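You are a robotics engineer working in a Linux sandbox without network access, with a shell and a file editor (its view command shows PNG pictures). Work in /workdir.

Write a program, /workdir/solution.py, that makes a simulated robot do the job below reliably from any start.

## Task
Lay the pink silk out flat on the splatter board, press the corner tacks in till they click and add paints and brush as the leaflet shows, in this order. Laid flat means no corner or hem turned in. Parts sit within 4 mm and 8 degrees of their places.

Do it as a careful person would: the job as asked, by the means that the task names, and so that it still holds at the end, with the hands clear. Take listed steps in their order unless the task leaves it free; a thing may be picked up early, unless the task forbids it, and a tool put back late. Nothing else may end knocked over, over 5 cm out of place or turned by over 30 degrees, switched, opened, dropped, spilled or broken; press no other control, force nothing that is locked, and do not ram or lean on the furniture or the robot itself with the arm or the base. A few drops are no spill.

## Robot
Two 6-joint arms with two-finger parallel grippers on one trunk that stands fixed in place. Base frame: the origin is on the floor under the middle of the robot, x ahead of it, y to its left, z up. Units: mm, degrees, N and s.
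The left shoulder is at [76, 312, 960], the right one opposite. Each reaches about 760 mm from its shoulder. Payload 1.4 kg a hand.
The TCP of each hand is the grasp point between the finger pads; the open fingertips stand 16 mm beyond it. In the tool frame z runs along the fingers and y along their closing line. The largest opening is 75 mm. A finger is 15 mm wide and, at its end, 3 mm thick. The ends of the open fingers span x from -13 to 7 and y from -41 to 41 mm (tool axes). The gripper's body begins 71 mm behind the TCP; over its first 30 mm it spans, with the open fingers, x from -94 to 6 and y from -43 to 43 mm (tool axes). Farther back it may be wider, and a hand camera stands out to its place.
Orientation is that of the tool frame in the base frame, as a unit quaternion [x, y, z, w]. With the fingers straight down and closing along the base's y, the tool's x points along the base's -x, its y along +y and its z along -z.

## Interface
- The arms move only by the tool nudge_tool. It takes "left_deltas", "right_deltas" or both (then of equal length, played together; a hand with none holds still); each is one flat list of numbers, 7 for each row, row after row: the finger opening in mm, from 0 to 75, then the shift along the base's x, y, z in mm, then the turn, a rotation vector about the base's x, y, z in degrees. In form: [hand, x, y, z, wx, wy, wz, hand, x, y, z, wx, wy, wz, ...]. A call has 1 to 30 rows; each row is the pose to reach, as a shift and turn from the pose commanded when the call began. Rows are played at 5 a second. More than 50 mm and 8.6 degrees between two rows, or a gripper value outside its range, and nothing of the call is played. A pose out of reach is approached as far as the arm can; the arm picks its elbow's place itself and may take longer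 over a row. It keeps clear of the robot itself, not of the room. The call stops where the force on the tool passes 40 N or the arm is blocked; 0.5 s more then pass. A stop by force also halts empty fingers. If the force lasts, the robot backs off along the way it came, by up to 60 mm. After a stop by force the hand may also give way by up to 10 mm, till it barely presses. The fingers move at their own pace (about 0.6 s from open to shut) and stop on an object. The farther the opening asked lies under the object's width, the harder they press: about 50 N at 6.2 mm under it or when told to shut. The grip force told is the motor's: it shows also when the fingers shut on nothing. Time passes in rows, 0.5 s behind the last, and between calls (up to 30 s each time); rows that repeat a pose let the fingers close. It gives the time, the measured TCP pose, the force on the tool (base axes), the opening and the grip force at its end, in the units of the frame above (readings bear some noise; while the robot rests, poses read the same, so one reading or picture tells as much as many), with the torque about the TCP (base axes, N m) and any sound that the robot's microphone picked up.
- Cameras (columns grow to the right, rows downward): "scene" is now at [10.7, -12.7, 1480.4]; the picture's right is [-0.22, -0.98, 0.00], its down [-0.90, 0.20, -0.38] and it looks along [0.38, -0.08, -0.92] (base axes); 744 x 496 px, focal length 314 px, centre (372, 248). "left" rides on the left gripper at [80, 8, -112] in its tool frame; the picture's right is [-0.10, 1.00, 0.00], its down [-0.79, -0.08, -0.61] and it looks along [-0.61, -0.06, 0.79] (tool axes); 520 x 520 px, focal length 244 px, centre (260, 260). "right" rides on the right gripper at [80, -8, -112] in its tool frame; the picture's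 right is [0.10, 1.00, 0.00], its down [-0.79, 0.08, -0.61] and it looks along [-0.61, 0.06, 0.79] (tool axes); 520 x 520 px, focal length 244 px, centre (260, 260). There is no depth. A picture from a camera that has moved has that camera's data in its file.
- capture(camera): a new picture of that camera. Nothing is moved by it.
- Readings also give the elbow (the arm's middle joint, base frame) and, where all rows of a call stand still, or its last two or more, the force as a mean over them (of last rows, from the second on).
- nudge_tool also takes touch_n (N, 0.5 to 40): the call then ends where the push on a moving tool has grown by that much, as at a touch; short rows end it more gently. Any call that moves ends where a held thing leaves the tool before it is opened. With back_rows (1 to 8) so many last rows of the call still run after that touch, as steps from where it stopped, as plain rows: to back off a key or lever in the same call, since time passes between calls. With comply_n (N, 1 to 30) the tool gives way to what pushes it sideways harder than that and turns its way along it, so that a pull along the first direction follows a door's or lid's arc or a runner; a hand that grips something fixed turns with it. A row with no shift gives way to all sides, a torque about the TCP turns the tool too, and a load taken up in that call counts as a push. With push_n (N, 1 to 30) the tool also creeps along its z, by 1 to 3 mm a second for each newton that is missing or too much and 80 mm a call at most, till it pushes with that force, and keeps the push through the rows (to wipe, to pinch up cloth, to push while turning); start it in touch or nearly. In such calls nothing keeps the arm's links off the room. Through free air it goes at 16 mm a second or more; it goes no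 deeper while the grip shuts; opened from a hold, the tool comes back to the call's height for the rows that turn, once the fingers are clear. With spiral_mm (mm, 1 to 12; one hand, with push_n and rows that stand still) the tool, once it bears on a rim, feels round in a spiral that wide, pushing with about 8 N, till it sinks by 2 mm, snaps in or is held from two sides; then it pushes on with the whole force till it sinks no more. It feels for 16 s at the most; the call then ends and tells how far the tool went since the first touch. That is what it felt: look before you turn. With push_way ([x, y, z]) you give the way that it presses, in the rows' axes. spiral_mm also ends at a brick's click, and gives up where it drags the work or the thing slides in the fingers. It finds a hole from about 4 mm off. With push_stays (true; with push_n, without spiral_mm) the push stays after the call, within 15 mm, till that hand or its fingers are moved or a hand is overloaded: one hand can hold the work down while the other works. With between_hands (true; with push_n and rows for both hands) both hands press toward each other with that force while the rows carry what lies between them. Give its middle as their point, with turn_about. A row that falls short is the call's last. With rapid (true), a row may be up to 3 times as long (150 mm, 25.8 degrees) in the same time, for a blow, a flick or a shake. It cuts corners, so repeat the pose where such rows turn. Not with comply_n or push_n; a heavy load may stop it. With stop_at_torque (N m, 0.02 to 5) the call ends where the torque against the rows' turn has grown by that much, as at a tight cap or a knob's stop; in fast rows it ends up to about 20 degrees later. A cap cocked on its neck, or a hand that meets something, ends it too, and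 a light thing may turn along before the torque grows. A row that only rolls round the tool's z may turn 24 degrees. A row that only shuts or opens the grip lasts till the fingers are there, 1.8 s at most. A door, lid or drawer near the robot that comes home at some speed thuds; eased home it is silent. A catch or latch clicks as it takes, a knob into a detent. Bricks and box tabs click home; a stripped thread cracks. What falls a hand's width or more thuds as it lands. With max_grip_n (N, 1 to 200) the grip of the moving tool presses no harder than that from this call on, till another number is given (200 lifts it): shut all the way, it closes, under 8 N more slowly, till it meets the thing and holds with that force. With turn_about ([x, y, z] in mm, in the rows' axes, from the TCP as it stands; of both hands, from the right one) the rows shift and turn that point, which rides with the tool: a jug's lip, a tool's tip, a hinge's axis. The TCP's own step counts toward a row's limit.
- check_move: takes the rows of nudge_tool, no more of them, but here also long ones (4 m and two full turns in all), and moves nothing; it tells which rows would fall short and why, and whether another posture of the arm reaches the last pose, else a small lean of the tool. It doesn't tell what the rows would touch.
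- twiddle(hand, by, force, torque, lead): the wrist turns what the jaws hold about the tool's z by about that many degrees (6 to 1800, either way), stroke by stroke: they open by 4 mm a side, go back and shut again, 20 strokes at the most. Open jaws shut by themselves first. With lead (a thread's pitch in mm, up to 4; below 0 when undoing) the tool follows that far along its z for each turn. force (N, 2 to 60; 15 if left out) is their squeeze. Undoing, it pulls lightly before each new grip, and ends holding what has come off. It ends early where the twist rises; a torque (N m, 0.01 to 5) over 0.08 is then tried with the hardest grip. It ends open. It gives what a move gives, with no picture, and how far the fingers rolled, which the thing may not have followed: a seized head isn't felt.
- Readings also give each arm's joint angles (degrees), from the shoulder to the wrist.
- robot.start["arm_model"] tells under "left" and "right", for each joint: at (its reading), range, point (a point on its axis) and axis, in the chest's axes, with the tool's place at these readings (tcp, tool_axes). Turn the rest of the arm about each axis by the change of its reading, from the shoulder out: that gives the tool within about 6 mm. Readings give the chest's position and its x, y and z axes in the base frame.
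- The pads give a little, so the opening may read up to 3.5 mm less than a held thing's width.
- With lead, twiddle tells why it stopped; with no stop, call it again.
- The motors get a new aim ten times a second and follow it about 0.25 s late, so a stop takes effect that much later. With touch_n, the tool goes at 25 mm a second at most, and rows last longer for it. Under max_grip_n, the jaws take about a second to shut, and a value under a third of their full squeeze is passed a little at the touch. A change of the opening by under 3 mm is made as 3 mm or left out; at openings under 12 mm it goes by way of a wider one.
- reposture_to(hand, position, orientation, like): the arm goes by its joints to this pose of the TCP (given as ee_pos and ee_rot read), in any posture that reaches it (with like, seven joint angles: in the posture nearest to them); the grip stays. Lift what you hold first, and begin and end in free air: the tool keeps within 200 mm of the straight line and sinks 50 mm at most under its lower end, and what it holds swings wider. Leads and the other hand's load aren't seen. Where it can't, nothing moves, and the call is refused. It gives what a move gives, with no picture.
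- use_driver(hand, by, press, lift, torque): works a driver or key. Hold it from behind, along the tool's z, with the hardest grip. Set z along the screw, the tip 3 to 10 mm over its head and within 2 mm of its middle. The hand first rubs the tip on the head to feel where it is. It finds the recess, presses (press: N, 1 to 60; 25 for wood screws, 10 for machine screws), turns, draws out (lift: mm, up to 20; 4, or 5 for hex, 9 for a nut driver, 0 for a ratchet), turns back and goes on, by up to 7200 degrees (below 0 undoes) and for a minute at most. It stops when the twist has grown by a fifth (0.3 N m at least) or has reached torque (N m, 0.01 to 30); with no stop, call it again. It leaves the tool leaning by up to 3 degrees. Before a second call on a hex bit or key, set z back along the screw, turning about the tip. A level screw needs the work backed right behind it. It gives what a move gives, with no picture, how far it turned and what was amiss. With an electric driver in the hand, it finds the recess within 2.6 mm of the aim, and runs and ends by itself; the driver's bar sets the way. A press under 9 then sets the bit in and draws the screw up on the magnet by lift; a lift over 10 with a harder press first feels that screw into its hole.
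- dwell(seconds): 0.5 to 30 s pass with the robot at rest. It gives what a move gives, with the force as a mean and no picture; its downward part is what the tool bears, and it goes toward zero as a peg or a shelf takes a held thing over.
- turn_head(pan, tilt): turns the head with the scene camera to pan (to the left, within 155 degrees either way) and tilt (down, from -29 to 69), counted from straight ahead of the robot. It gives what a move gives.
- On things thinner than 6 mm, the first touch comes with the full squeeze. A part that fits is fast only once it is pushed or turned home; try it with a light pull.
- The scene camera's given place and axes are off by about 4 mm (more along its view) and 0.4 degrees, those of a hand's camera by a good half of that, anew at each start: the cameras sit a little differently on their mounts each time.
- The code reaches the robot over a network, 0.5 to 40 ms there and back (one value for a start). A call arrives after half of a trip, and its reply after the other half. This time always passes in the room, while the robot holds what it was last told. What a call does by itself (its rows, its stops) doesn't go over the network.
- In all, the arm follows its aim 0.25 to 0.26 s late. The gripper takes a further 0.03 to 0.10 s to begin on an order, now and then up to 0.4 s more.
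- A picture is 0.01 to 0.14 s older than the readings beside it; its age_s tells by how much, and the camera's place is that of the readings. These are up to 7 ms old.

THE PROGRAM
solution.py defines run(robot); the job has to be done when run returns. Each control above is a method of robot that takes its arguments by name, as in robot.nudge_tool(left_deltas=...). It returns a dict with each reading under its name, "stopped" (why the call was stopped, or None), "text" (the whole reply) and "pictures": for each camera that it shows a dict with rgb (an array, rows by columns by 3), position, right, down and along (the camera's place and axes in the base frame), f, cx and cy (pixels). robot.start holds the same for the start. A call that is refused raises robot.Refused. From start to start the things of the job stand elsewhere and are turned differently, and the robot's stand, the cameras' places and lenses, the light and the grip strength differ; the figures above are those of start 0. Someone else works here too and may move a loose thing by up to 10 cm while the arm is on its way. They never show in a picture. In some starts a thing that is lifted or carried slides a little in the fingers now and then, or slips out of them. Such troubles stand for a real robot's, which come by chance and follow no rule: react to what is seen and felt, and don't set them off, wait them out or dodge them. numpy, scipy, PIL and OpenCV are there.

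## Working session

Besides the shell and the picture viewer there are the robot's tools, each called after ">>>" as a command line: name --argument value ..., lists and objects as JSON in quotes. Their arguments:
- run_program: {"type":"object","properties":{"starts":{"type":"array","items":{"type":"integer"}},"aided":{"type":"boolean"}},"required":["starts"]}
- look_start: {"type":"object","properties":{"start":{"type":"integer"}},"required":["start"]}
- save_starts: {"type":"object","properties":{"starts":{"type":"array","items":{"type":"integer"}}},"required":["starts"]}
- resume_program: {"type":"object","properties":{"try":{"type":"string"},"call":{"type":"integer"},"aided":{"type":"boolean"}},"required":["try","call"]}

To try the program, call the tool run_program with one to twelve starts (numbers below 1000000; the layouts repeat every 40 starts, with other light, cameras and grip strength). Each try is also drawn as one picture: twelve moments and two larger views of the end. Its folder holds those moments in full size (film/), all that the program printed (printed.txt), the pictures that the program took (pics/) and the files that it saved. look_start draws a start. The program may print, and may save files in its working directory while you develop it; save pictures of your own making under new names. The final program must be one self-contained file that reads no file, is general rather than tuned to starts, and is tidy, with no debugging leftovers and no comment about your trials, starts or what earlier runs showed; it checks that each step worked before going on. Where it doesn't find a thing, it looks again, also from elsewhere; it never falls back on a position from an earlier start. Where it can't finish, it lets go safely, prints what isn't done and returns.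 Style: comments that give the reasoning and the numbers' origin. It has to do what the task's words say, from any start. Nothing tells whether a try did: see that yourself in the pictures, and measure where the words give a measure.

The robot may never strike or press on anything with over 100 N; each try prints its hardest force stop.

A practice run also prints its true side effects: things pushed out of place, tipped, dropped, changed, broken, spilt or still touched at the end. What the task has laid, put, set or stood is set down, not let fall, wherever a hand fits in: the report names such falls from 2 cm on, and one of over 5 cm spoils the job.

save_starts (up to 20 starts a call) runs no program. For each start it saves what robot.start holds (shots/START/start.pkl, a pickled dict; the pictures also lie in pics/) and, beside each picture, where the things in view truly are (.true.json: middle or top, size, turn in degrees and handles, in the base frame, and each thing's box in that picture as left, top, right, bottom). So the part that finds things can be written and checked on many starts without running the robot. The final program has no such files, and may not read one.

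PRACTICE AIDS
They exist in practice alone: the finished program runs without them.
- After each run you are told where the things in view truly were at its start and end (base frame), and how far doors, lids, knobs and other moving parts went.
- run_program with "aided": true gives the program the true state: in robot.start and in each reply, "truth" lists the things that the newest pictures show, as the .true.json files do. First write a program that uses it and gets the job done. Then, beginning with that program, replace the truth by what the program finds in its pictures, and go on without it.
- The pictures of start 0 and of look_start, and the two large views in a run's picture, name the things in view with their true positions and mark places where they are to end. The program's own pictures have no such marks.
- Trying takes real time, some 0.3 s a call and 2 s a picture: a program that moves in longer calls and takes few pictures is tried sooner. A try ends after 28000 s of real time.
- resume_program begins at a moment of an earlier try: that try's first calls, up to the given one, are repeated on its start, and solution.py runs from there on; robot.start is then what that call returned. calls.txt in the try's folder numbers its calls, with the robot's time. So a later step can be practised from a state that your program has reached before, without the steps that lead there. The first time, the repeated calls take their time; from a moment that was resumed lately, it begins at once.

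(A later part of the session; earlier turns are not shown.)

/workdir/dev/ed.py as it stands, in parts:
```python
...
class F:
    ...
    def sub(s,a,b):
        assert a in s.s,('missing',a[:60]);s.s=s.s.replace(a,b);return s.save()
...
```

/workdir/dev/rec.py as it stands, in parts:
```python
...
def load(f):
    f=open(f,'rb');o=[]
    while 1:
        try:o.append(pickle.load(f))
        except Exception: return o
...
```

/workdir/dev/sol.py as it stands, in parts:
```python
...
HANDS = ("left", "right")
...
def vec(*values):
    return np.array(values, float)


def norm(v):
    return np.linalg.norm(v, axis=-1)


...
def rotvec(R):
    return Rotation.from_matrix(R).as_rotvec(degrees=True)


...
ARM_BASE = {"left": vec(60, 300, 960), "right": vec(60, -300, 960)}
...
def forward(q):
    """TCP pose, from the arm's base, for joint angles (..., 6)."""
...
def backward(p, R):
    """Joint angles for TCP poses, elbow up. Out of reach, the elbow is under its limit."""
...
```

```bash
cd /workdir; cat dev/src/70_assembly.py; cat solution.py; cat dev/rec.py; cat dev/build.sh dev/o dev/pic.py
```

```text
# ------------------------------------------------- tacks, paints and brush

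# Places that between them show the table beside the wooden strip, and others for the rest of the work area.
SURVEY = ((-130, 290), (-120, 450), (30, 450), (180, 370), (40, 300))
WIDER_SURVEY = ((-100, 140), (80, 120), (0, -120))
# Width of the tack's head, the pot's lid and the brush's handle.
GRIP_WIDTH = {TACK: 16.6, POT: 36.0, BRUSH: 12.0}
# Newtons on a tack, step by step, so that it gets no more than it needs; push fits take up to about 25.
PRESSES = (8, 12, 15, 18, 21, 24, 27, 30)


class Assembly:
    """Finding the small parts and putting them in their seats."""

    def __init__(self, robot):
        self.robot, self.room = robot, robot.room
        self.surveys = 0

    def survey(self, wider=False):
        """Look over the table, each time from other sides, and note all loose parts."""
        robot, room = self.robot, self.room
        twist = (0, 30, -30)[self.surveys % 3]
        self.surveys += 1
        for arm in robot.arms:
            robot.park(arm)
        views = [robot.overview()]
        for aim in WIDER_SURVEY * wider:
            views += robot.look_at(robot.right, vec(*aim, 0), 280, twist, 10, twist)
        robot.park(robot.right)
        for aim in SURVEY:
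            views += robot.look_at(robot.left, vec(*aim, TABLE), 260, twist, 5, twist)
        room.chart(views)
        kinds = [(TACK, "teal"), (BRUSH, "white")] + [(POT, colour) for colour in WELLS]
        found = [part for shape, colour in kinds for part in find_parts(views, shape, colour)]
        room.loose = [part for part in found if all(norm(part.centre - done.centre) > 25 for done in room.placed)]
        for part in room.loose:
            log("found", part)
            if part.shape is BRUSH:
                room.note_rest(part)

    def check_grip(self, arm):
        # The pads give, so the opening reads up to 3.5 mm under the part's width.
        if not -5.5 < arm.width - GRIP_WIDTH[arm.held.shape] < 4:
            raise Trouble(f"the {arm.held.name} is not properly in the fingers")

    def pick(self, arm, part, held):
        robot, room = self.robot, self.room
        robot.park(room.other(arm))
        p, R = self.pose_for(arm, held, part)
        arm.opening = OPENING[part.shape]
        robot.travel(arm, arm.joints(p + HOVER * away(R), R))
        # Two looks on the way down: the part may have been moved, and the last millimetre counts.
        for height, within in ((HOVER, 3), (22, 1)):
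            arm.settle(p + height * away(R), R, within)
            seen = part.fit([robot.look(arm)], (8, 8, 1), 2)
            log("before pick", seen, seen.foot - part.foot)
            if seen.quality < PLAIN:
                raise Trouble(f"the {part.name} is no longer where it was")
            part.foot, part.axis = seen.foot, seen.axis
            p, R = nearest_hold(held, part, R)
        room.loose.remove(part)
        arm.move(p, R, step=8)
        arm.settle(p, R, 1)
        arm.grip(0)
        log("gripped", arm.width, arm.pose()[0] - p, part)
        arm.held = part.seen_from(*arm.pose())
        self.check_grip(arm)
        arm.move(p + 25 * UP, R, step=8)
        arm.move(p + HOVER * away(R), R)
        self.check_grip(arm)

    def pose_for(self, arm, held, place):
        cost, p, R = self.room.best_pose(arm, held, place, ignore=place, ask=True)
        if cost == np.inf:
            raise Trouble(f"the {arm.name} hand has no room to handle the {held.name}")
        return p, R

    def sight_held(self, arm, goal, watcher):
        """Measure how the part sits in the fingers. Its own hand's camera can't tell depth; the watcher's can."""
        self.check_grip(arm)
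        views = [self.robot.look(hand) for hand in (arm, watcher) if hand]
        if goal.shape is POT:
            for view in views:
                # The ring has the pot's colour and would pass for its outline.
                view.hide(WELLS[goal.colour] + RING * heading(np.arange(0, 360, 15)), 1)
        guess = arm.held.moved(*arm.pose())
        fits = [guess.fit(views, 1.5, 2, (4, 3, 2)), guess.fit(views, 8, 15, (14, 10, 6, 3, 2))]
        # It counts as having slid only if that explains the pictures much better.
        seen = fits[int(fits[1].quality > fits[0].quality + 0.12)]
        log("held", *fits, arm.width)
        if seen.quality > PLAIN:
            arm.held = seen.seen_from(*arm.pose())

    def lower(self, arm, goal, depth):
        """Let the part down into a seat of this depth. False if it is held up on the way."""
        p, R = nearest_hold(arm.held, goal, arm.pose()[1])
        for height in (7, 3):
            arm.move(p + (depth + height) * UP, R, step=3)
        arm.settle(vec(*p[:2], arm.pose()[0][2] - 0.5), R, 1.5)
        arm.touching = True
        # The arm gives about 1 mm to the newton, so stages of 8 mm press on a rim only lightly.
        for height in np.linspace(depth, 0, int(depth / 8) + 2)[1:]:
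            arm.push = -2 * UP
            arm.move(p + height * UP, R, step=3)
            for radius in (2, 3.5, 0):
                lag = arm.pose()[0][2] - p[2] - height
                if lag < 3:
                    break
                if not radius:
                    return False
                # Friction can hold it on the seat's bevel; stirring lets it slide in.
                log("stir", height, lag, arm.held.moved(*arm.pose()))
                circle = heading(np.arange(0, 721, 45)) * radius * np.minimum(np.hanning(17) * 3, 1)[:, None]
                arm.push = -4 * UP
                arm.follow(arm.joints(p + (height + lag - 3) * UP + circle, R))
                arm.move(p + height * UP, R, step=3)
        log("down", arm.pose()[0] - p, arm.force, arm.held.moved(*arm.pose()))
        return True

    def ease(self, arm):
        """Take the push off without moving the part."""
        p, R = arm.pose()
        # The readings sink by 0.15 mm for each newton while the hand stays where it is.
        rows, arm.push = np.tile(arm.joints(p - 0.15 * arm.push, R), (2 + int(norm(arm.push) / 4), 1)), 0 * UP
        arm.follow(rows)

    def place(self, arm, goal):
        """Carry the held part to a seat or a stopover and set it down there, still holding it."""
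        robot, room = self.robot, self.room
        mouth = HOLDER[2] if norm((goal.foot - HOLDER)[:2]) < 5 else ground(goal.foot)
        depth = max(mouth - goal.foot[2], 0)
        above = goal.at(goal.foot + depth * UP, goal.axis)
        p, R = nearest_hold(arm.held, above, self.pose_for(arm, arm.held, goal)[1])
        robot.travel(arm, arm.joints(p + (HOVER - depth) * UP, R))
        self.check_grip(arm)
        watcher = room.other(arm)
        if not robot.look_at(watcher, above.foot + 25 * UP, 240, 0, 45):
            watcher = None
        self.sight_held(arm, goal, watcher)
        for _ in range(4):
            p, R = nearest_hold(arm.held, above, R)
            arm.move(p + 12 * UP, R, step=10)
            arm.touching = False
            self.sight_held(arm, goal, watcher)
            p, R = nearest_hold(arm.held, above, R)
            arm.move(p + 5 * UP, R, step=4)
            arm.settle(p + 2 * UP, R)
            if self.lower(arm, goal, depth):
                return
            arm.push = 0 * UP
        arm.move(p + 12 * UP, R, step=10)
        raise Trouble(f"the {goal.name} does not go into its seat")

    def press_home(self, arm):
        """Press the held tack, harder and harder, until it clicks."""
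        (x, y, _), R = arm.pose()
        clicks = arm.link.clicks
        for force in PRESSES:
            arm.push = -force * UP
            whole = arm.follow(np.tile(arm.joints(vec(x, y, arm.pose()[0][2] - 1), R), (3, 1)))
            if arm.link.clicks > clicks or not whole:
                break
        log("pressed", force, arm.force, arm.link.clicks > clicks, arm.held.moved(*arm.pose()))
        return arm.link.clicks > clicks

    def release(self, arm):
        self.ease(arm)
        p, R = arm.pose()
        arm.grip(OPENING[arm.held.shape])
        # The fingers slip off a standing brush sideways, and off anything else upward.
        out = -R[:, 2] if arm.held.shape is BRUSH else away(R)
        arm.held = None
        arm.move(p + 25 * out, R, step=10)
        arm.touching = False
        arm.move(p + HOVER * out, R)

    def bring(self, shape, colour, seat):
        """One go at getting such a part into this seat, by way of stopovers if need be."""
        room = self.room
        goal = Part(shape, colour, seat - SEAT_DEPTH[shape] * UP)
        parts = [part for part in room.loose if part.name == goal.name]
        if not parts:
            raise Trouble(f"no loose {goal.name} is to be seen")
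        for _ in range(4):
            cost, part, arm, held, place = min((room.plan(part, goal) for part in parts), key=lambda plan: plan[0])
            log("plan", cost, arm.name, atan2(-held.axis[0], -held.axis[2]), part, place.centre, place.axis)
            if cost == np.inf:
                break
            self.pick(arm, part, held)
            self.place(arm, place)
            clicked = place is not goal or shape is not TACK or self.press_home(arm)
            self.release(arm)
            seen = place.fit_at_rest([self.robot.look(arm)], 3, (5, 3, 2))
            log("released", seen)
            if place is goal:
                room.placed.append(goal)
                return
            parts = [seen]
            room.loose += parts
        raise Trouble(f"no hand can take the {goal.name} to its place")


import sys,os,pickle,traceback; sys.path.insert(0,'/workdir/dev')
import rec,sol
from sol import *
def run(robot):
    robot=rec.start(robot);log=sol.log
    try:
        r=Robot(robot);r.find_board();r.calibrate(r.right);r.park(r.right);r.calibrate(r.left);A=Assembly(r);A.survey();room=r.room
        for h in ((1,-1),(-1,-1),(1,1),(-1,1)):A.bring(TACK,'teal',HOLES[h])
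        for col in list(WELLS)[::-1]:A.bring(POT,col,WELLS[col])
        A.survey();A.bring(BRUSH,'white',HOLDER)
        for a in r.arms:r.park(a)
        r.overview();log('end',*room.placed)
    except Exception: log(traceback.format_exc()[-900:])
"""Recorder for practice runs: wraps the robot, logs to out.txt, pickles views."""
import sys,pickle,time,traceback,numpy as np
np.set_printoptions(precision=1,suppress=True,linewidth=200)
import sol
class Rec:
    def __init__(s,robot):
        s._r=robot;s.start=robot.start;s.Refused=robot.Refused;s.n=0;s.truth=robot.start.get('truth');s.f=open('replies.pkl','wb');s.t=0
        pickle.dump((0,'start',{},robot.start),s.f)
    def __getattr__(s,name):
        def f(**kw):
            s.n+=1
            r=getattr(s._r,name)(**kw);s.truth=r.get('truth',s.truth);s.t=r.get('t',s.t)
            pickle.dump((s.n,name,kw,r),s.f);s.f.flush()
            if name!='check_move':
                odd=[l for l in r['text'].split('\n') if not l.startswith(('t:','left_','right_','chest','head','taken','left joints','right joints'))]
                if odd or r['stopped']: print(f'  [{s.n}]',r['stopped'],'|'.join(odd)[:260])
            return r
        return f
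def fmt(x):
    if isinstance(x,sol.Part):
        s=f'<{x.name} {x.centre} tilt {sol.angle_between(x.axis,sol.UP):.0f}@{sol.bearing(x.axis):.0f} q{x.quality:.2f}'
        T=[t for t in R.truth or [] if x.name.split()[-1]==t['name'].split()[-1] and (x.shape is not sol.POT or x.colour in t['name'])]
        if T:
            t=min(T,key=lambda t:sol.norm(t['centre']-R.B-x.centre));s+=f" err {x.centre-(t['centre']-R.B)} t{t['tilt']}"
        return s+'>'
    return round(float(x),2) if isinstance(x,(float,np.floating)) else x
def start(robot):
    global R
    sys.stdout=open('out.txt','w',buffering=1);R=Rec(robot)
    import os
    R.k=int(os.getcwd().split('start')[-1].split('_')[0]);R.B=LAY[R.k%40][0]
    sol.log=lambda *a:print(f'[{R.n} {R.t:.0f}s]',*[fmt(x) for x in a])
    ov=sol.Robot.overview
    def o(s):
        v=ov(s);v.n=R.n;pickle.dump(dict(n=R.n,cam='scene',p=v.p,R=v.R,free=np.packbits(v.free>0),gain=v.gain,truth=R.truth),vf);vf.flush();return v
    sol.Robot.overview=o
    vf=open('views.pkl','wb');look=sol.Arm.look
    def lk(s,*a,**k):
        n=len(s.sightings);v=look(s,*a,**k);v.n=R.n
        pickle.dump(dict(n=R.n,cam=s.name,p=v.p,R=v.R,free=np.packbits(v.free>0),tcp=s.pose(),width=s.width,board=len(s.sightings)>n,local=s.local,gain=v.gain,held=s.held and (s.held.foot,s.held.axis),truth=R.truth),vf);vf.flush();return v
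    sol.Arm.look=lk
    return R
def load(f):
    f=open(f,'rb');o=[]
    while 1:
        try:o.append(pickle.load(f))
        except Exception: return o
def views(d):
    rep={r[0]:r[3] for r in load(d+'/replies.pkl')};o={}
    for x in load(d+'/views.pkl'):
        v=sol.View(rep[x['n']]['pictures'][x['cam']],x['p'],x['R']);v.free=np.unpackbits(x['free'])[:v.free.size].reshape(v.free.shape).astype('f4');v.x=x;v.gain=x.get('gain',v.gain);v.n=x['n'];o[x['n']]=v
    return o
def old():
    o={}
    for k,(rgb,f,c,p,R,free,b) in pickle.load(open('/workdir/dev/old_views.pkl','rb')).items():
        v=sol.View(dict(rgb=rgb,f=f,cx=c[0],cy=c[1]),p,R);v.free=np.unpackbits(free)[:v.free.size].reshape(v.free.shape).astype('f4');v.board=b;o[k]=v
    return o
LAY=pickle.load(open('/workdir/dev/layouts.pkl','rb'))
def zoom(v,c,mm=35,px=380):
    """virtual camera looking at c, up is up; returns View"""
    import cv2
    z=sol.unit(c-v.p);x=sol.unit(np.cross(z,sol.UP));d=sol.norm(c-v.p)
    w=sol.View(dict(rgb=np.zeros((px,px,3),'u1'),f=px/2/mm*d,cx=px/2,cy=px/2),v.p,np.column_stack([x,np.cross(z,x),z]))
    uv=v.project(w.p+100*w.rays(sol.grid(range(px),range(px))[:,::-1])).reshape(px,px,2).astype('f4')
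    w.rgb=cv2.remap(v.rgb,uv[...,0],uv[...,1],cv2.INTER_CUBIC);return w
def sheet(name,ims,cols):
    import cv2
    h=max(i.shape[0] for i in ims);w=max(i.shape[1] for i in ims);m=np.zeros(((len(ims)+cols-1)//cols*h,min(cols,len(ims))*w,3),'u1')
    for k,i in enumerate(ims):m[k//cols*h:k//cols*h+i.shape[0],k%cols*w:k%cols*w+i.shape[1]]=i
    cv2.imwrite(f'/workdir/v/{name}.png',m[...,::-1])
def scenes(ks=range(40)):
    SV=pickle.load(open('/workdir/dev/scene_poses.pkl','rb'))
    for k in ks:
        v=sol.View(pickle.load(open(f'/workdir/shots/{k}/start.pkl','rb'))['pictures']['scene'],*SV[k][:2]);v.balance(np.ones(3));yield k,v
def draw(v,part,mm=35,px=200,text=''):
    import cv2
    w=zoom(v,part.centre,mm,px)
    for u in w.project(part.contour(v)[0]):cv2.circle(w.rgb,tuple(np.round(u).astype(int)),0 if px<250 else 1,(255,0,255),-1)
    cv2.putText(w.rgb,text,(3,12),0,.4,(255,0,0));return w.rgb
#!/bin/bash
cd /workdir/dev; cat src/*.py > sol.py; python3 -c "import sol"
#!/bin/bash
# dev/o run-prefix : print logs compactly
for f in /workdir/runs/$1*/out.txt; do echo "== $(basename $(dirname $f))"; sed -E 's/array\(//g; s/np.float64\(//g; s/([0-9]\.[0-9][0-9])[0-9]+/\1/g; s/ +/ /g; s/\[ /[/g' $f | cut -c1-${2:-260}; done
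#!/usr/bin/env python3
"""pic.py out run cols scale n[:x0,y0,x1,y1] ... : pictures by call number (hand ones turned upright); n may be a-b; 'S:crop' sets the scene crop; 'only=cam'"""
import sys,cv2,numpy as np,glob
sys.path.insert(0,'/workdir/dev');import rec
out,run,cols,sc=sys.argv[1],sys.argv[2],int(sys.argv[3]),float(sys.argv[4])
def load(run):return {r[0]:r[3]['pictures'] for r in rec.load(glob.glob(f'/workdir/runs/{run}')[0]+'/replies.pkl') if r[1]=='capture'}
P=load(run);ims=[];S=(290,140,550,400);only=None
for a in sys.argv[5:]:
    if a.startswith('run='):P=load(a[4:]);continue
    if a.startswith('only='):only=a[5:];continue
    n,*c=a.split(':');c=tuple(map(int,c[0].split(','))) if c else None
    if n=='S':S=c;continue
    ns=[int(n)] if '-' not in n else range(int(n.split('-')[0]),int(n.split('-')[1])+1)
    for n in ns:
        if n not in P:continue
        (cam,p),=P[n].items();im=np.asarray(p['rgb'])[...,::-1];k=sc
        if only and cam not in only:continue
        if cam=='scene':cc=c or S;k=sc*(1 if c else 520/(S[2]-S[0]))
        else:im=im[::-1,::-1];cc=c
        if cc:im=im[cc[1]:cc[3],cc[0]:cc[2]]
        im=cv2.resize(im,None,fx=k,fy=k,interpolation=cv2.INTER_CUBIC if k>1 else cv2.INTER_AREA)
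        cv2.putText(im,f'{n}{cam[0]}',(3,12),0,.45,(0,0,255),1);ims.append(im)
h=max(i.shape[0] for i in ims);w=max(i.shape[1] for i in ims)
m=np.zeros(((len(ims)+cols-1)//cols*h,cols*w,3),np.uint8)
for k,i in enumerate(ims): m[k//cols*h:k//cols*h+i.shape[0],k%cols*w:k%cols*w+i.shape[1]]=i
cv2.imwrite('/workdir/v/'+out+'.png',m)
```

```bash
cd /workdir; dev/build.sh; cat > /tmp/chk.py <<'E'
import sys; sys.path.insert(0,'/workdir/dev')
import rec,sol,numpy as np
from sol import *
R=rec.load('/workdir/runs/016_start20/replies.pkl')
for name in HANDS:
    m=[];e=[]
    for n,nm,kw,r in R:
        if name+'_joint angles' not in r: continue
        s,sh,_,el,pi,ya,ro=r[name+'_joint angles'];q=vec(-s,sh,el,pi,ya-90,ro)
        p,Rm=forward(q);m.append(r[name+'_ee_pos']-ARM_BASE[name]-p);e.append(norm(rotvec(Rm@Rotation.from_quat(r[name+'_ee_rot']).as_matrix().T)))
    m=np.array(m);np.set_printoptions(precision=2);print(name,m.mean(0),m.std(0),abs(m).max(0),max(e))
print(R[5][3]['left_joint angles'],R[5][3]['left_ee_pos'])
E
python3 /tmp/chk.py; cat dev/exp_lay2.py; cat dev/exp_carry.py; cat dev/t_plan.py
```

```text
left [0.   0.   0.02] [0.26 0.25 0.3 ] [0.66 0.71 0.83] 0.265286658414945
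right [  0.   124.48  -0.02] [  0.22 498.86   0.26] [  0.72 792.93   0.72] 171.28876073075023
import sys,os; sys.path.insert(0,'/workdir/dev')
import rec,sol
from sol import *
def run(robot):
    robot=rec.start(robot);log=sol.log;log(os.getcwd(),[k for k in robot.start if not k.startswith(('left','right'))])
    silk=lambda:[t for t in robot.truth if t['name']=='pink silk'][0]
    B=np.array(silk()['centre'])+[37,301,3]
    j=Job(robot);j.find_board()
    for a in (j.left,j.right):
        j.calibrate(a)
        if a is j.left:a.follow(joint_line(a.q,PARKED[a.name]))
    L,Rt=j.left,j.right
    def show(t,*arms):
        for a in arms:a.look()
        j.link.picture('scene');s=silk();log(t,[(a.pose()[0]+a.pose()[1]@TIP,a.width,a.force) for a in arms],(np.array(s['own_corners'])-B).astype(int).tolist(),s['lies_open'],s['top_z']-760)
    TIP=vec(3,0,16)
    def pinch(a,c,yaw,lean):
        R=tool(yaw,lean);c=c-R@vec(4,0,16)
        a.opening=42
        a.follow(joint_line(a.q,a.joints(c+UP*70,R)))
        a.move(c+UP*15,R);a.settle(c+UP*15,R)
        a.touching=True
        a.move(c-UP*4,R,step=7);log(a.pose()[0]-c,a.force)
        a.grip(0)
        a.move(c+UP*20,R,step=15);a.touching=False;log(a.width)
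    c=np.array(silk()['own_corners'][3])-B
    c=c+heading(-85)*32;c[2]=TABLE
    pinch(Rt,c,-70,0)
    Rt.move(vec(-50,-150,50),tool(-70),step=20)
    Rt.move(vec(0,-50,40),tool(-70,5),step=20)
    Rt.move(vec(-40,70,20),tool(-65,5),step=20);Rt.grip(45);Rt.move(vec(-40,70,70))
    Rt.follow(joint_line(Rt.q,PARKED['right']));show('dragged')
    C=np.array(silk()['own_corners'])-B;h=bearing(C[2]-C[3])
    for a,c,yaw in((L,C[3],h),(Rt,C[2],h+180)):
        c=c+heading(yaw)*16+heading(h+90)*29;c[2]=0 if abs(c[:2]).max()<BOARD_HALF+15 else TABLE
        pinch(a,c,yaw,20 if a is L else 10)
    def both(x,z,lean,half=102,step=20,y=0):
        T={L:(vec(x,y+half,z),rot('y',-lean)@tool(-90,20)),Rt:(vec(x,y-half,z),rot('y',-lean)@tool(90,20))}
        T={a:(p-R@TIP,R) for a,(p,R) in T.items()}
        n=max(len(a.line(*T[a],step=step)) for a in T);t=np.arange(1,n+1)[:,None]/n;P={}
        for a,(p,R) in T.items():
            p0,R0=a.pose();P[a]=a.joints(p0+t*(p-p0),turn(t*rotvec(R@R0.T))@R0)
            if joint_room(P[a]).min()<0:log('reach',a.name,P[a][-1])
        j.link.play(P)
    show('pinched',L,Rt)
    both(-70,80,0,95)
    both(-10,225,40,102);show('hang',L,Rt)
    both(150,225,70);show('far',L,Rt)
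    both(145,190,66);both(110,160,60);both(50,110,45);show('mid',L,Rt)
    both(-10,50,25);both(-50,10,10);show('low')
    both(-75,5,5,103);show('low',L,Rt)
    both(-75,5,5,101)
    L.grip(42);Rt.grip(42);show('open')
    both(-75,50,5,101);show('off',L,Rt)
    L.follow(joint_line(L.q,PARKED['left']))
    a=Rt
    def slide(c,d,yaw,opening,press,dyaw=0,lean=10):
        R=tool(yaw,lean);c=vec(*c,0);a.opening=opening;o=R@vec(4,0,16)
        a.move(c-o+UP*30,R);a.move(c-o+UP*10,R);a.settle(c-o+UP*10,R);a.touching=True
        a.move(c-o-UP*press,R,step=7);p0=a.pose()[0];f=a.force
        R=tool(yaw+dyaw,lean);o=R@vec(4,0,16)
        a.move(c-o-UP*press+vec(*d,0),R,step=4);p1=a.pose()[0];log('slide',c,d,dyaw,p1-p0,p1[2]+o[2],f,a.force)
        a.move(p1+UP*30);a.touching=False;show('slid',a)
    slide((0,0),(0,12),0,75,1)
    slide((0,0),(12,0),0,75,1)
    slide((0,0),(0,-12),0,75,3)
    slide((0,0),(-12,0),0,75,3)
    slide((0,0),(0,0),0,75,2,6)
    slide((0,0),(0,0),0,75,2,-6)
    slide((-95,-95),(-10,-10),30,0,1)
    slide((-95,95),(-10,10),0,0,1)
    slide((95,-95),(10,-10),0,0,1,lean=20)
    slide((95,95),(10,10),30,0,1,lean=33)
    a.follow(joint_line(a.q,PARKED[a.name]))
    show('end')
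import sys,os; sys.path.insert(0,'/workdir/dev')
import rec,sol
from sol import *
def run(robot):
    robot=rec.start(robot);log=sol.log;V=int(os.getcwd().split('start')[-1])//40%6
    silk=lambda:[t for t in robot.truth if t['name']=='pink silk'][0]
    B=np.array(silk()['centre'])+[37,301,3]
    j=Job(robot);j.find_board();a=j.right;j.calibrate(a)
    TIP=vec(3,0,16)
    def show(t):
        j.link.picture('scene');s=silk();log(t,a.width,(np.array(s['own_corners'])-B).astype(int).tolist(),s['lies_open'])
    def go(x,y,z,yaw=0,lean=0,step=20):
        R=tool(yaw,lean);a.move(vec(x,y,z)-R@TIP,R,step=step)
    x=[5,5,5,5,-25,-25][V];a.opening=75 if V<4 else 70
    a.follow(joint_line(a.q,a.joints(vec(x,-300,100),tool())))
    go(x,-300,TABLE+(6 if V<4 else 10));a.grip(0);show('held')
    if V==0:go(15,-300,35);go(30,-150,35);show('mid');go(40,0,35);go(90,0,10)
    if V==1:go(35,-280,35,40);go(20,-120,35,75);show('mid');go(20,-10,35,50);go(100,20,10,0)
    if V==2:go(-20,-300,200);go(-80,0,200);show('mid');go(-60,0,150);go(90,0,10)
    if V==3:go(-20,-300,200,0,50);go(-60,0,200,0,50);show('mid');go(-40,0,150,0,45);go(100,0,10)
    if V==4:go(-25,-300,80,0,-15);go(-10,0,80,0,-15);show('mid');go(60,0,12)
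    if V==5:go(-25,-300,150);go(-60,0,150);show('mid');go(-50,0,110);go(60,0,12)
    a.grip(75);a.move(a.pose()[0]+UP*70)
    a.follow(joint_line(a.q,PARKED[a.name]));show('end')
import sys,time;sys.path.insert(0,'/workdir/dev')
import rec,sol,pickle,cv2
from sol import *
class L:pass
def make(k,v):
    B,T=rec.LAY[k];l=L();l.reply=pickle.load(open(f'/workdir/shots/{k}/start.pkl','rb'))
    arms=[Arm(l,n) for n in HANDS]
    for a in arms:a.base=a.base-B
    room=Room(arms);room.mask(v);room.chart([v])
    for a in arms:a.q=PARKED[a.name]
    rng=np.random.default_rng(k)
    for t in T:
        n=t['name']
        if 'centre' not in t:continue
        c=vec(*t['centre'])-B
        if 'pot' in n:room.loose.append(Part(POT,n.split()[0],c-20*UP))
        if n=='silk tack':ax=sin(t['tilt'])*heading(rng.uniform(0,360))+cos(t['tilt'])*UP;room.loose.append(Part(TACK,'teal',c-19.5*ax,ax))
        if 'white' in n:ax=heading(t['yaw']+90);room.loose.append(Part(BRUSH,'white',c-81*ax,ax));room.note_rest(room.loose[-1])
        if 'block' in n:room.seen=room.block;room.block=[Solid(c,(55,55,9),rot('z',t['yaw']))]
    return room
if __name__=='__main__':
  ims=[]
  for k,v in rec.scenes([int(a) for a in sys.argv[1:]] or range(40)):
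    room=make(k,v);s='';t0=time.time();H=[(1,-1),(-1,-1),(1,1),(-1,1)]
    ims.append(np.uint8(np.dstack([(room.to_leaflet==0)*255,np.clip(room.bare*5+80*(room.bare>0),0,255),(room.seen[0].distance(WORK_AREA.points)<0)*255 if room.seen else 0*room.bare]))[::-1,::-1][::2,::2])
    room.to_leaflet=np.float32(Solid((400,40,0),(215,210,500)).distance(WORK_AREA.points))
    for part in sorted(room.loose,key=lambda p:([TACK,POT,BRUSH].index(p.shape),p.foot[0])):
        goal=part.at(HOLES[H.pop(0)]-12*UP if part.shape is TACK else WELLS[part.colour]-10*UP if part.shape is POT else HOLDER-25*UP)
        s+=' |'+part.colour[:3]
        X=WORK_AREA.points;room.bare=WORK_AREA.depth((X[...,2]<0)&(X[...,0]>-212)&(X[...,1]<525)&(room.to_leaflet>0)&(np.min([o.distance(X+5*UP) for o in room.block+room.rest+[p.solid() for p in room.loose]],0)>5))
        for leg in range(3):
            c,_,arm,held,to=room.plan(part,goal)
            if c==np.inf:s+=' XXXX';break
            s+=f' {arm.name[0]}{atan2(-held.axis[0],-held.axis[2]):.0f}'+(f'({c:.0f})' if leg==0 else '')
            room.loose.remove(part);part=to;room.loose.append(part)
            if to is goal:break
        room.loose.remove(part);room.placed.append(goal)
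    print(k,f'{time.time()-t0:.0f}s',s,flush=True)
  rec.sheet('b',ims,10)Traceback (most recent call last):
  File "/tmp/chk.py", line 12, in <module>
    print(R[5][3]['left_joint angles'],R[5][3]['left_ee_pos'])
          ~~~~~~~^^^^^^^^^^^^^^^^^^^^^
KeyError: 'left_joint angles'
```

```bash
cd /workdir; cat > /tmp/chk.py <<'E'
import sys; sys.path.insert(0,'/workdir/dev')
import rec,sol,numpy as np
from sol import *
R=rec.load('/workdir/runs/016_start20/replies.pkl')
k=0
for n,nm,kw,r in R[:60]:
    name='right'
    if name+'_joint angles' not in r or nm!='nudge_tool': continue
    k+=1
    if k>9:break
    print(r[name+'_joint angles'],backward(r[name+'_ee_pos']-ARM_BASE[name],Rotation.from_quat(r[name+'_ee_rot']).as_matrix()))
E
python3 /tmp/chk.py
```

```text
[44.7, 17.9, 0.0, 84.6, 76.9, 89.5, 44.5] [ 44.7  18.   84.5  77.    0.5 -44.5]
[-55.1, -0.3, 0.0, 100.3, 74.9, 90.4, -0.1] [-55.1  -0.2 100.3  74.9  -0.4   0.1]
[38.2, 54.6, 0.0, 33.6, 76.6, 89.0, 1.7] [38.2 54.7 33.4 76.7  1.  -1.8]
[52.7, 51.4, 0.0, 55.1, 47.2, 109.3, -1.8] [ 52.7  51.3  55.2  47.1 -19.2   1.8]
[27.6, 45.1, 0.0, 63.0, 56.6, 82.6, 16.3] [ 27.6  45.   63.1  56.5   7.4 -16.3]
[37.0, 27.4, 0.0, 99.5, 11.6, 91.1, 2.9] [37.  27.3 99.5 11.6 -1.2 -3. ]
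[34.8, 50.1, 0.0, 56.0, 57.3, 62.3, -44.9] [34.9 50.  56.2 57.1 27.6 44.8]
[38.9, 36.4, 0.0, 79.0, 52.8, 110.1, 48.0] [ 38.9  36.5  78.8  53.  -20.1 -48.1]
[-55.1, -0.8, 0.0, 100.6, 75.5, 90.1, -0.2] [-55.1  -0.8 100.6  75.5  -0.1   0.1]
```

```bash
cd /workdir/dev; cat ed.py; python3 - <<'E'
from ed import F
F('40').sub('''        q = vec(-swing, shoulder, elbow, pitch, yaw - 90, roll)
''','''        q = vec(-self.side * swing, shoulder, elbow, pitch, self.side * (yaw - 90), self.side * roll)
''').sub('''        self.link, self.name = link, name
        self.base,''','''        self.link, self.name, self.side = link, name, 1 if name == "left" else -1
        self.base,''')
F('55').sub('''        side = 1 if arm is self.left else -1
''','').sub('side * yaw, lean, side * roll','arm.side * yaw, lean, arm.side * roll')
E
./build.sh; sed -i 's/q=vec(-s,sh,el,pi,ya-90,ro)/k=1 if name=="left" else -1;q=vec(-k*s,sh,el,pi,k*(ya-90),k*ro)/' /tmp/chk.py; grep -n "side" sol.py | head -20
```

```text
"""tiny edit helpers: F('40').sub(a,b).between(a,b,new).save()"""
import glob
class F:
    def __init__(s,k):s.p=glob.glob(f'/workdir/dev/src/{k}*.py')[0];s.s=open(s.p).read()
    def sub(s,a,b):
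        assert a in s.s,('missing',a[:60]);s.s=s.s.replace(a,b);return s.save()
    def between(s,a,b,new):
        i=s.s.index(a);j=s.s.index(b,i) if b else len(s.s);s.s=s.s[:i]+new+s.s[j:];return s.save()
    def save(s):open(s.p,'w').write(s.s);return s
227:    """Bilinear samples at pixel places (..., n, 2); zero outside the picture."""
635:        """How many mm each place lies inside the mask."""
639:# Where parts are sought: the board, and the table from its near edge to beside the leaflet.
653:            bars = [(abs(along) < 60) & (abs(across - side) < 5) for side in (0, -15, 15)]
720:    for side in (-1, 1):
722:        hulls.append(np.vstack([grid((-4, 7), (side * y, side * (y + 3.5)), [FINGERTIP]),
723:                                grid((-42, 7), (side * y, side * (y + 13)), [-30]),
724:                                grid((-88, 7), (side * y, side * (y + 26)), (-66, -82))]))
734:            balls += [(x, side * (opening + thick) / 2, z, 0.55 * thick) for side in (-1, 1)]
797:        self.link, self.name, self.side = link, name, 1 if name == "left" else -1
806:        self.slack = np.zeros(6)    # on which side of its play each joint rests
820:        q = vec(-self.side * swing, shoulder, elbow, pitch, self.side * (yaw - 90), self.side * roll)
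939:        A command that simply lay deeper would also push sideways, as the arm is much stiffer along itself.
1018:# The fingers' opening around each kind of part: some 10 mm a side wider than what they take.
1099:            sides = np.diff(corners[:3, :2], axis=0)
1100:            self.block = [Solid((*corners.mean(0)[:2], TABLE), (*norm(sides) / 2, 18), rot("z", bearing(sides[0])))]
1182:            below, beside = np.reshape(gaps, (2, 3, -1)).min(1)
1184:            cost[fits] = np.where((below > 0.5) & (beside > 0.5),
1185:                                  12 / (room[fits] + 2) + 6 / (abs(below) + 2) + 30 / (abs(beside) + 1) + twist, np.inf)
1292:            self.look_at(arm, vec(*aim, 0), distance, arm.side * yaw, lean, arm.side * roll)
```

>>> run_program --starts '[0,8,26,22,5,33]' --aided true

```text
start 0: the program ran to its end; ended at 473 s after 395 calls; force stops 0; side effects: flick brush is still touched; picture: runs/017_start0/film.png
truly, at the start (base frame, mm): pink silk middle [463.0, -441.0, 757.0], its own corners [[489.0, -379.0, 740.0], [502.0, -508.0, 740.0], [393.0, -540.0, 740.0], [397.0, -328.0, 742.0]], 43% lying open; splatter board top [500.0, -140.0, 760.0], turned -90.0 degrees; red paint pot middle [499.0, 256.0, 760.0], turned 24.0 degrees; blue paint pot middle [633.0, 201.0, 760.0], turned 178.0 degrees; black paint pot middle [697.0, 285.0, 760.0], turned 103.0 degrees; yellow paint pot middle [531.0, 157.0, 760.0], turned -98.0 degrees; white splatter brush middle [566.0, 332.0, 754.0], turned -102.0 degrees; silk tack middle [299.0, 144.0, 759.0], turned 63.0 degrees; silk tack middle [399.0, 263.0, 764.0], turned -133.0 degrees; silk tack middle [398.0, 114.0, 757.0], turned 9.0 degrees; silk tack middle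 [594.0, 128.0, 756.0], turned 37.0 degrees; tack block middle [390.0, 205.0, 749.0], turned -90.0 degrees; brush rest middle [560.0, 334.0, 747.0], turned -102.0 degrees
truly, at the end (base frame, mm): pink silk middle [463.0, -441.0, 757.0], its own corners [[489.0, -379.0, 740.0], [502.0, -508.0, 740.0], [393.0, -540.0, 740.0], [397.0, -328.0, 742.0]], 43% lying open; splatter board top [500.0, -140.0, 760.0], turned -90.0 degrees; red paint pot middle [555.0, 58.0, 769.0], turned 29.0 degrees; blue paint pot middle [496.0, 58.0, 769.0], turned -171.0 degrees; black paint pot middle [438.0, 58.0, 769.0], turned 103.0 degrees; yellow paint pot middle [380.0, 58.0, 769.0], turned -73.0 degrees; white splatter brush middle [566.0, 334.0, 804.0], turned -102.0 degrees; silk tack middle [631.0, -235.0, 768.0], turned -8.0 degrees; silk tack middle [369.0, -235.0, 768.0], turned 152.0 degrees; silk tack middle [631.0, -45.0, 768.0], turned -38.0 degrees; silk tack middle [369.0, -45.0, 768.0], turned -4.0 degrees; brush rest middle [561.0, 336.0, 747.0], turned -101.0 degrees; tack block middle [390.0, 205.0, 749.0], turned -90.0 degrees; splatter board leaflet middle [853.0, 4.0, 873.0], turned -107.0 degrees

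start 8: the program ran to its end; ended at 210 s after 163 calls; force stops 0; side effects: none; picture: runs/017_start8/film.png
truly, at the start (base frame, mm): pink silk middle [363.0, -341.0, 757.0], its own corners [[389.0, -279.0, 740.0], [402.0, -409.0, 740.0], [293.0, -441.0, 740.0], [297.0, -228.0, 742.0]], 43% lying open; splatter board top [400.0, -40.0, 760.0], turned -90.0 degrees; red paint pot middle [242.0, 426.0, 760.0], turned -167.0 degrees; blue paint pot middle [504.0, 349.0, 760.0], turned 61.0 degrees; black paint pot middle [430.0, 283.0, 760.0], turned 164.0 degrees; yellow paint pot middle [558.0, 220.0, 760.0], turned -23.0 degrees; white splatter brush middle [403.0, 418.0, 754.0], turned -89.0 degrees; silk tack middle [354.0, 213.0, 757.0], turned -54.0 degrees; silk tack middle [408.0, 357.0, 759.0], turned -134.0 degrees; silk tack middle [227.0, 365.0, 756.0], turned -20.0 degrees; silk tack middle [482.0, 477.0, 759.0], turned -93.0 degrees; tack block middle [290.0, 313.0, 749.0], turned -96.0 degrees; brush rest middle [397.0, 419.0, 747.0], turned -89.0 degrees
truly, at the end (base frame, mm): pink silk middle [363.0, -341.0, 757.0], its own corners [[389.0, -279.0, 740.0], [402.0, -409.0, 740.0], [293.0, -441.0, 740.0], [297.0, -228.0, 742.0]], 43% lying open; splatter board top [400.0, -40.0, 760.0], turned -90.0 degrees; red paint pot middle [242.0, 426.0, 760.0], turned -167.0 degrees; blue paint pot middle [504.0, 349.0, 760.0], turned 61.0 degrees; black paint pot middle [430.0, 283.0, 760.0], turned 164.0 degrees; yellow paint pot middle [558.0, 220.0, 760.0], turned -23.0 degrees; white splatter brush middle [403.0, 418.0, 754.0], turned -89.0 degrees; silk tack middle [531.0, 55.0, 768.0], turned -59.0 degrees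; silk tack middle [269.0, -135.0, 768.0], turned 132.0 degrees; silk tack middle [531.0, -135.0, 768.0], turned -149.0 degrees; splatter board leaflet middle [756.0, -14.0, 873.0], turned -82.0 degrees; tack block middle [290.0, 313.0, 749.0], turned -96.0 degrees; brush rest middle [397.0, 419.0, 747.0], turned -89.0 degrees

start 26: the program ran to its end; ended at 202 s after 165 calls; force stops 0; side effects: none; picture: runs/017_start26/film.png
truly, at the start (base frame, mm): pink silk middle [313.0, -341.0, 757.0], its own corners [[339.0, -279.0, 740.0], [352.0, -408.0, 740.0], [243.0, -440.0, 740.0], [247.0, -228.0, 742.0]], 43% lying open; splatter board top [350.0, -40.0, 760.0], turned -90.0 degrees; red paint pot middle [189.0, 439.0, 760.0], turned 29.0 degrees; blue paint pot middle [319.0, 478.0, 760.0], turned -10.0 degrees; black paint pot middle [431.0, 237.0, 760.0], turned -10.0 degrees; yellow paint pot middle [396.0, 334.0, 760.0], turned -78.0 degrees; white splatter brush middle [355.0, 411.0, 754.0], turned -105.0 degrees; silk tack middle [364.0, 269.0, 759.0], turned 125.0 degrees; silk tack middle [549.0, 394.0, 759.0], turned 90.0 degrees; silk tack middle [207.0, 269.0, 764.0], turned 91.0 degrees; silk tack middle [502.0, 275.0, 759.0], turned 114.0 degrees; tack block middle [234.0, 298.0, 749.0], turned -89.0 degrees; brush rest middle [350.0, 414.0, 747.0], turned -105.0 degrees; splatter board leaflet middle [676.0, 86.0, 873.0], turned -101.0 degrees
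truly, at the end (base frame, mm): pink silk middle [313.0, -341.0, 757.0], its own corners [[339.0, -279.0, 740.0], [352.0, -408.0, 740.0], [243.0, -440.0, 740.0], [247.0, -228.0, 742.0]], 43% lying open; splatter board top [350.0, -40.0, 760.0], turned -90.0 degrees; red paint pot middle [189.0, 439.0, 760.0], turned 29.0 degrees; blue paint pot middle [319.0, 478.0, 760.0], turned -10.0 degrees; black paint pot middle [431.0, 237.0, 760.0], turned -10.0 degrees; yellow paint pot middle [396.0, 334.0, 760.0], turned -78.0 degrees; white splatter brush middle [355.0, 411.0, 754.0], turned -105.0 degrees; silk tack middle [481.0, 55.0, 768.0], turned 109.0 degrees; silk tack middle [481.0, -135.0, 768.0], turned 60.0 degrees; silk tack middle [207.0, 269.0, 764.0], turned 91.0 degrees; silk tack middle [219.0, -135.0, 768.0], turned 44.0 degrees; splatter board leaflet middle [676.0, 86.0, 873.0], turned -101.0 degrees; tack block middle [234.0, 298.0, 749.0], turned -89.0 degrees; brush rest middle [350.0, 414.0, 747.0], turned -105.0 degrees

start 22: the program ran to its end; ended at 168 s after 126 calls; force stops 0; side effects: none; picture: runs/017_start22/film.png
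truly, at the start (base frame, mm): pink silk middle [413.0, -341.0, 757.0], its own corners [[439.0, -279.0, 740.0], [452.0, -408.0, 740.0], [343.0, -440.0, 740.0], [347.0, -228.0, 742.0]], 43% lying open; splatter board top [450.0, -40.0, 760.0], turned -90.0 degrees; red paint pot middle [512.0, 247.0, 760.0], turned 67.0 degrees; blue paint pot middle [382.0, 474.0, 760.0], turned 56.0 degrees; black paint pot middle [510.0, 361.0, 760.0], turned 5.0 degrees; yellow paint pot middle [318.0, 438.0, 760.0], turned 169.0 degrees; white splatter brush middle [506.0, 423.0, 754.0], turned -80.0 degrees; silk tack middle [254.0, 385.0, 759.0], turned 93.0 degrees; silk tack middle [269.0, 267.0, 756.0], turned -21.0 degrees; silk tack middle [335.0, 228.0, 755.0], turned -15.0 degrees; silk tack middle [451.0, 274.0, 759.0], turned 94.0 degrees; tack block middle [340.0, 305.0, 749.0], turned -90.0 degrees; brush rest middle [500.0, 422.0, 747.0], turned -80.0 degrees
truly, at the end (base frame, mm): pink silk middle [413.0, -341.0, 757.0], its own corners [[439.0, -279.0, 740.0], [452.0, -408.0, 740.0], [343.0, -440.0, 740.0], [347.0, -228.0, 742.0]], 43% lying open; splatter board top [450.0, -40.0, 760.0], turned -90.0 degrees; blue paint pot middle [382.0, 474.0, 760.0], turned 56.0 degrees; black paint pot middle [510.0, 361.0, 760.0], turned 5.0 degrees; yellow paint pot middle [318.0, 438.0, 760.0], turned 169.0 degrees; white splatter brush middle [506.0, 423.0, 754.0], turned -80.0 degrees; silk tack middle [319.0, -135.0, 768.0], turned 179.0 degrees; silk tack middle [269.0, 267.0, 756.0], turned -21.0 degrees; silk tack middle [335.0, 228.0, 755.0], turned -15.0 degrees; silk tack middle [581.0, -135.0, 768.0], turned 4.0 degrees; tack block middle [340.0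, 305.0, 749.0], turned -90.0 degrees

start 5: the program ran to its end; ended at 286 s after 216 calls; force stops 0; side effects: none; picture: runs/017_start5/film.png
truly, at the start (base frame, mm): pink silk middle [413.0, -491.0, 757.0], its own corners [[439.0, -429.0, 740.0], [452.0, -558.0, 740.0], [343.0, -590.0, 740.0], [347.0, -378.0, 742.0]], 43% lying open; splatter board top [450.0, -190.0, 760.0], turned -90.0 degrees; red paint pot middle [539.0, 105.0, 760.0], turned 68.0 degrees; blue paint pot middle [542.0, 183.0, 760.0], turned -172.0 degrees; black paint pot middle [587.0, 301.0, 760.0], turned 81.0 degrees; yellow paint pot middle [479.0, 143.0, 760.0], turned -12.0 degrees; white splatter brush middle [457.0, 226.0, 754.0], turned -90.0 degrees; silk tack middle [284.0, 133.0, 756.0], turned -101.0 degrees; silk tack middle [475.0, 63.0, 757.0], turned 150.0 degrees; silk tack middle [316.0, 264.0, 759.0], turned 102.0 degrees; silk tack middle [473.0, 310.0, 759.0], turned 11.0 degrees; tack block middle [355.0, 130.0, 749.0], turned -86.0 degrees; brush rest middle [451.0, 227.0, 747.0], turned -90.0 degrees
truly, at the end (base frame, mm): pink silk middle [413.0, -491.0, 757.0], its own corners [[439.0, -429.0, 740.0], [452.0, -558.0, 740.0], [343.0, -590.0, 740.0], [347.0, -378.0, 742.0]], 43% lying open; splatter board top [450.0, -190.0, 760.0], turned -90.0 degrees; red paint pot middle [591.0, 111.0, 760.0], turned 69.0 degrees; blue paint pot middle [542.0, 183.0, 760.0], turned -172.0 degrees; black paint pot middle [587.0, 301.0, 760.0], turned 81.0 degrees; yellow paint pot middle [479.0, 143.0, 760.0], turned -12.0 degrees; white splatter brush middle [457.0, 226.0, 754.0], turned -90.0 degrees; silk tack middle [319.0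, -95.0, 768.0], turned 153.0 degrees; silk tack middle [581.0, -95.0, 768.0], turned 102.0 degrees; silk tack middle [581.0, -285.0, 768.0], turned 37.0 degrees; silk tack middle [319.0, -285.0, 768.0], turned -74.0 degrees; brush rest middle [451.0, 227.0, 747.0], turned -90.0 degrees; tack block middle [355.0, 130.0, 749.0], turned -86.0 degrees; splatter board leaflet middle [813.0, -156.0, 873.0], turned -102.0 degrees

start 33: the program ran to its end; ended at 225 s after 171 calls; force stops 0; side effects: none; picture: runs/017_start33/film.png
truly, at the start (base frame, mm): pink silk middle [363.0, -391.0, 757.0], its own corners [[389.0, -329.0, 740.0], [402.0, -459.0, 740.0], [293.0, -491.0, 740.0], [297.0, -278.0, 742.0]], 43% lying open; splatter board top [400.0, -90.0, 760.0], turned -90.0 degrees; red paint pot middle [445.0, 275.0, 760.0], turned 114.0 degrees; blue paint pot middle [430.0, 203.0, 760.0], turned 61.0 degrees; black paint pot middle [335.0, 418.0, 760.0], turned -169.0 degrees; yellow paint pot middle [526.0, 306.0, 760.0], turned -96.0 degrees; white splatter brush middle [474.0, 384.0, 754.0], turned -95.0 degrees; silk tack middle [233.0, 358.0, 759.0], turned -2.0 degrees; silk tack middle [337.0, 164.0, 757.0], turned 26.0 degrees; silk tack middle [490.0, 163.0, 757.0], turned -168.0 degrees; silk tack middle [209.0, 279.0, 759.0], turned -78.0 degrees; tack block middle [290.0, 255.0, 749.0], turned -90.0 degrees; brush rest middle [468.0, 385.0, 747.0], turned -95.0 degrees
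truly, at the end (base frame, mm): pink silk middle [363.0, -391.0, 757.0], its own corners [[389.0, -329.0, 740.0], [402.0, -459.0, 740.0], [293.0, -491.0, 740.0], [297.0, -278.0, 742.0]], 43% lying open; splatter board top [400.0, -90.0, 760.0], turned -90.0 degrees; red paint pot middle [445.0, 275.0, 760.0], turned 114.0 degrees; blue paint pot middle [430.0, 203.0, 760.0], turned 61.0 degrees; black paint pot middle [335.0, 418.0, 760.0], turned -169.0 degrees; yellow paint pot middle [526.0, 306.0, 760.0], turned -96.0 degrees; white splatter brush middle [474.0, 384.0, 754.0], turned -95.0 degrees; silk tack middle [531.0, 5.0, 768.0], turned 162.0 degrees; silk tack middle [269.0, -185.0, 768.0], turned 156.0 degrees; silk tack middle [531.0, -185.0, 768.0], turned 81.0 degrees; silk tack middle [209.0, 279.0, 759.0], turned -78.0 degrees; tack block middle [290.0, 255.0, 749.0], turned -90.0 degrees; brush rest middle [468.0, 385.0, 747.0], turned -95.0 degrees
```

```bash
cd /workdir; for k in 0 8 26 22 5 33; do echo "=== $k"; dev/o 017_start$k/ 250 2>/dev/null| grep -v "^ *File\|^ *\^\|Traceback" | tail -11; done
```

```text
=== 0
== 
=== 8
== 
=== 26
== 
=== 22
== 
=== 5
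== 
=== 33
== 
```

```bash
cd /workdir; cat > dev/o <<'E'
#!/bin/bash
# dev/o run-glob [width] [tail] : print logs compactly
for f in /workdir/runs/$1/out.txt; do echo "== $(basename $(dirname $f))"; grep -v '^ *File "/workdir/sol\|^ *[~^]\+$\|^Traceback' $f | sed -E 's/array\(//g; s/np.float64\(//g; s/([0-9]\.[0-9][0-9])[0-9]+/\1/g; s/ +/ /g; s/\[ /[/g; s/File "[^"]*", //' | tail -${3:-1000} | cut -c1-${2:-260}; done
E
dev/o '017*' 230 12
```

```text
== 017_start0
[393 471s] gripped 10.5 [1.2 0.7 0.6] <brush [66.1 472.6 -6.3] tilt 90@-12 q0.97 err [0.1 -1.4 -0.3] t90>
[395 473s] Traceback (most recent call last):
 line 10, in run
 A.survey();A.bring(BRUSH,'white',HOLDER)
 line 1518, in bring
 self.place(arm, place)
 line 1461, in place
 p, R = nearest_hold(arm.held, above, self.pose_for(arm, arm.held, goal)[1])
 line 1403, in pose_for
 raise Trouble(f"the {arm.name} hand has no room to handle the {held.name}")
sol.Trouble: the left hand has no room to handle the brush

== 017_start22
[118 160s] down [0.4 -0.1 -0.3] [0.7 -0.6 2.9] <tack [-130.6 -95.3 8.7] tilt 0@80 q0.00 err [0.4 -0.3 -0.3] t0>
 [121] None heard: snap
[121 164s] pressed 15 [-3.5 3.2 16.2] True <tack [-130.9 -94. 4.9] tilt 0@36 q0.00 err [0.1 1. -3.1] t0>
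[126 168s] released <tack [-130.7 -95. 9. ] tilt 3@13 q0.89 err [0.3 -0. 1. ] t0>
[126 168s] plan inf left -35.0 <tack [-180.4 306.4 -4. ] tilt 34@174 q0.88 err [0.6 -0.6 0. ] t35> [131. 95. 9.] [0. 0. 1.]
[126 168s] Traceback (most recent call last):
 line 8, in run
 for h in ((1,-1),(-1,-1),(1,1),(-1,1)):A.bring(TACK,'teal',HOLES[h])
 line 1528, in bring
 raise Trouble(f"no hand can take the {goal.name} to its place")
sol.Trouble: no hand can take the tack to its place

== 017_start26
[145 183s] held <tack [129. 97.5 27.7] tilt 2@-93 q0.89 err [-0. -0.5 -0.3] t2> <tack [129. 97.4 27.5] tilt 3@-92 q0.91 err [0. -0.6 -0.5] t2> 15.5
[156 192s] down [-0.7 0.4 -0. ] [-0. 0.5 2.2] <tack [130.1 95.6 9. ] tilt 1@-29 q0.00 err [-0.9 -0.4 -0. ] t1>
 [160] None heard: snap
[160 197s] pressed 18 [-1.6 0.4 16.4] True <tack [129.1 95.9 4.3] tilt 1@-29 q0.00 err [-1.9 0.9 -3.7] t1>
[165 202s] released <tack [131.1 95.6 9.2] tilt 2@35 q0.92 err [0.1 0.6 1.2] t0>
[165 202s] Traceback (most recent call last):
 line 8, in run
 for h in ((1,-1),(-1,-1),(1,1),(-1,1)):A.bring(TACK,'teal',HOLES[h])
 line 1511, in bring
 raise Trouble(f"no loose {goal.name} is to be seen")
sol.Trouble: no loose tack is to be seen

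== 017_start33
[167 214s] released <tack [131. 95.7 9.4] tilt 2@95 q0.73 err [0. 0.7 1.4] t0>
[167 214s] plan 13.2 left -30.0 <tack [-190.5 368.2 1. ] tilt 3@-65 q1.00 err [0.5 -0.8 2. ] t0> [-131. 95. 9.] [0. 0. 1.]
[171 225s] before pick <tack [-190.5 368.2 1. ] tilt 3@-65 q0.00 err [0.5 -0.8 2. ] t0> [0. 0. 0.]
[171 225s] Traceback (most recent call last):
 line 8, in run
 for h in ((1,-1),(-1,-1),(1,1),(-1,1)):A.bring(TACK,'teal',HOLES[h])
 line 1517, in bring
 self.pick(arm, part, held)
 line 1386, in pick
 raise Trouble(f"the {part.name} is no longer where it was")
sol.Trouble: the tack is no longer where it was

== 017_start5
[212 275s] released <tack [-131.3 93.5 7.8] tilt 3@-113 q0.87 err [-0.3 -1.5 -0.2] t0>
[212 275s] plan 10.63 left 20.0 <red pot [89.1 294. -0.3] tilt 0@176 q0.83 err [-51.9 -7. -0.3] t0> [55. 198. 10.] [0. 0. 1.]
[216 286s] before pick <red pot [89.1 294. -0.3] tilt 0@176 q0.00 err [-51.9 -7. -0.3] t0> [0. 0. 0.]
[216 286s] Traceback (most recent call last):
 line 9, in run
 for col in list(WELLS)[::-1]:A.bring(POT,col,WELLS[col])
 line 1517, in bring
 self.pick(arm, part, held)
 line 1386, in pick
 raise Trouble(f"the {part.name} is no longer where it was")
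sol.Trouble: the red pot is no longer where it was

== 017_start8
[155 202s] down [-1.5 0.8 -1.1] [-2.2 2.1 1. ] <tack [129.3 95.8 7.9] tilt 0@-17 q0.00 err [-1.7 0.8 -2.1] t3>
 [158] None heard: snap
[158 206s] pressed 15 [-1.9 0.6 15.4] True <tack [129. 95. 1.8] tilt 0@-22 q0.00 err [-2. -0. -6.2] t1>
[163 210s] released <tack [129.8 95.9 9.7] tilt 1@140 q0.98 err [-1.2 0.9 1.7] t0>
[163 210s] plan inf left -35.0 <tack [-171.9 405.1 -4.3] tilt 37@174 q0.91 err [1.1 0.1 -0.3] t36> [-131. 95. 9.] [0. 0. 1.]
[163 210s] Traceback (most recent call last):
 line 8, in run
 for h in ((1,-1),(-1,-1),(1,1),(-1,1)):A.bring(TACK,'teal',HOLES[h])
 line 1528, in bring
 raise Trouble(f"no hand can take the {goal.name} to its place")
sol.Trouble: no hand can take the tack to its place
```

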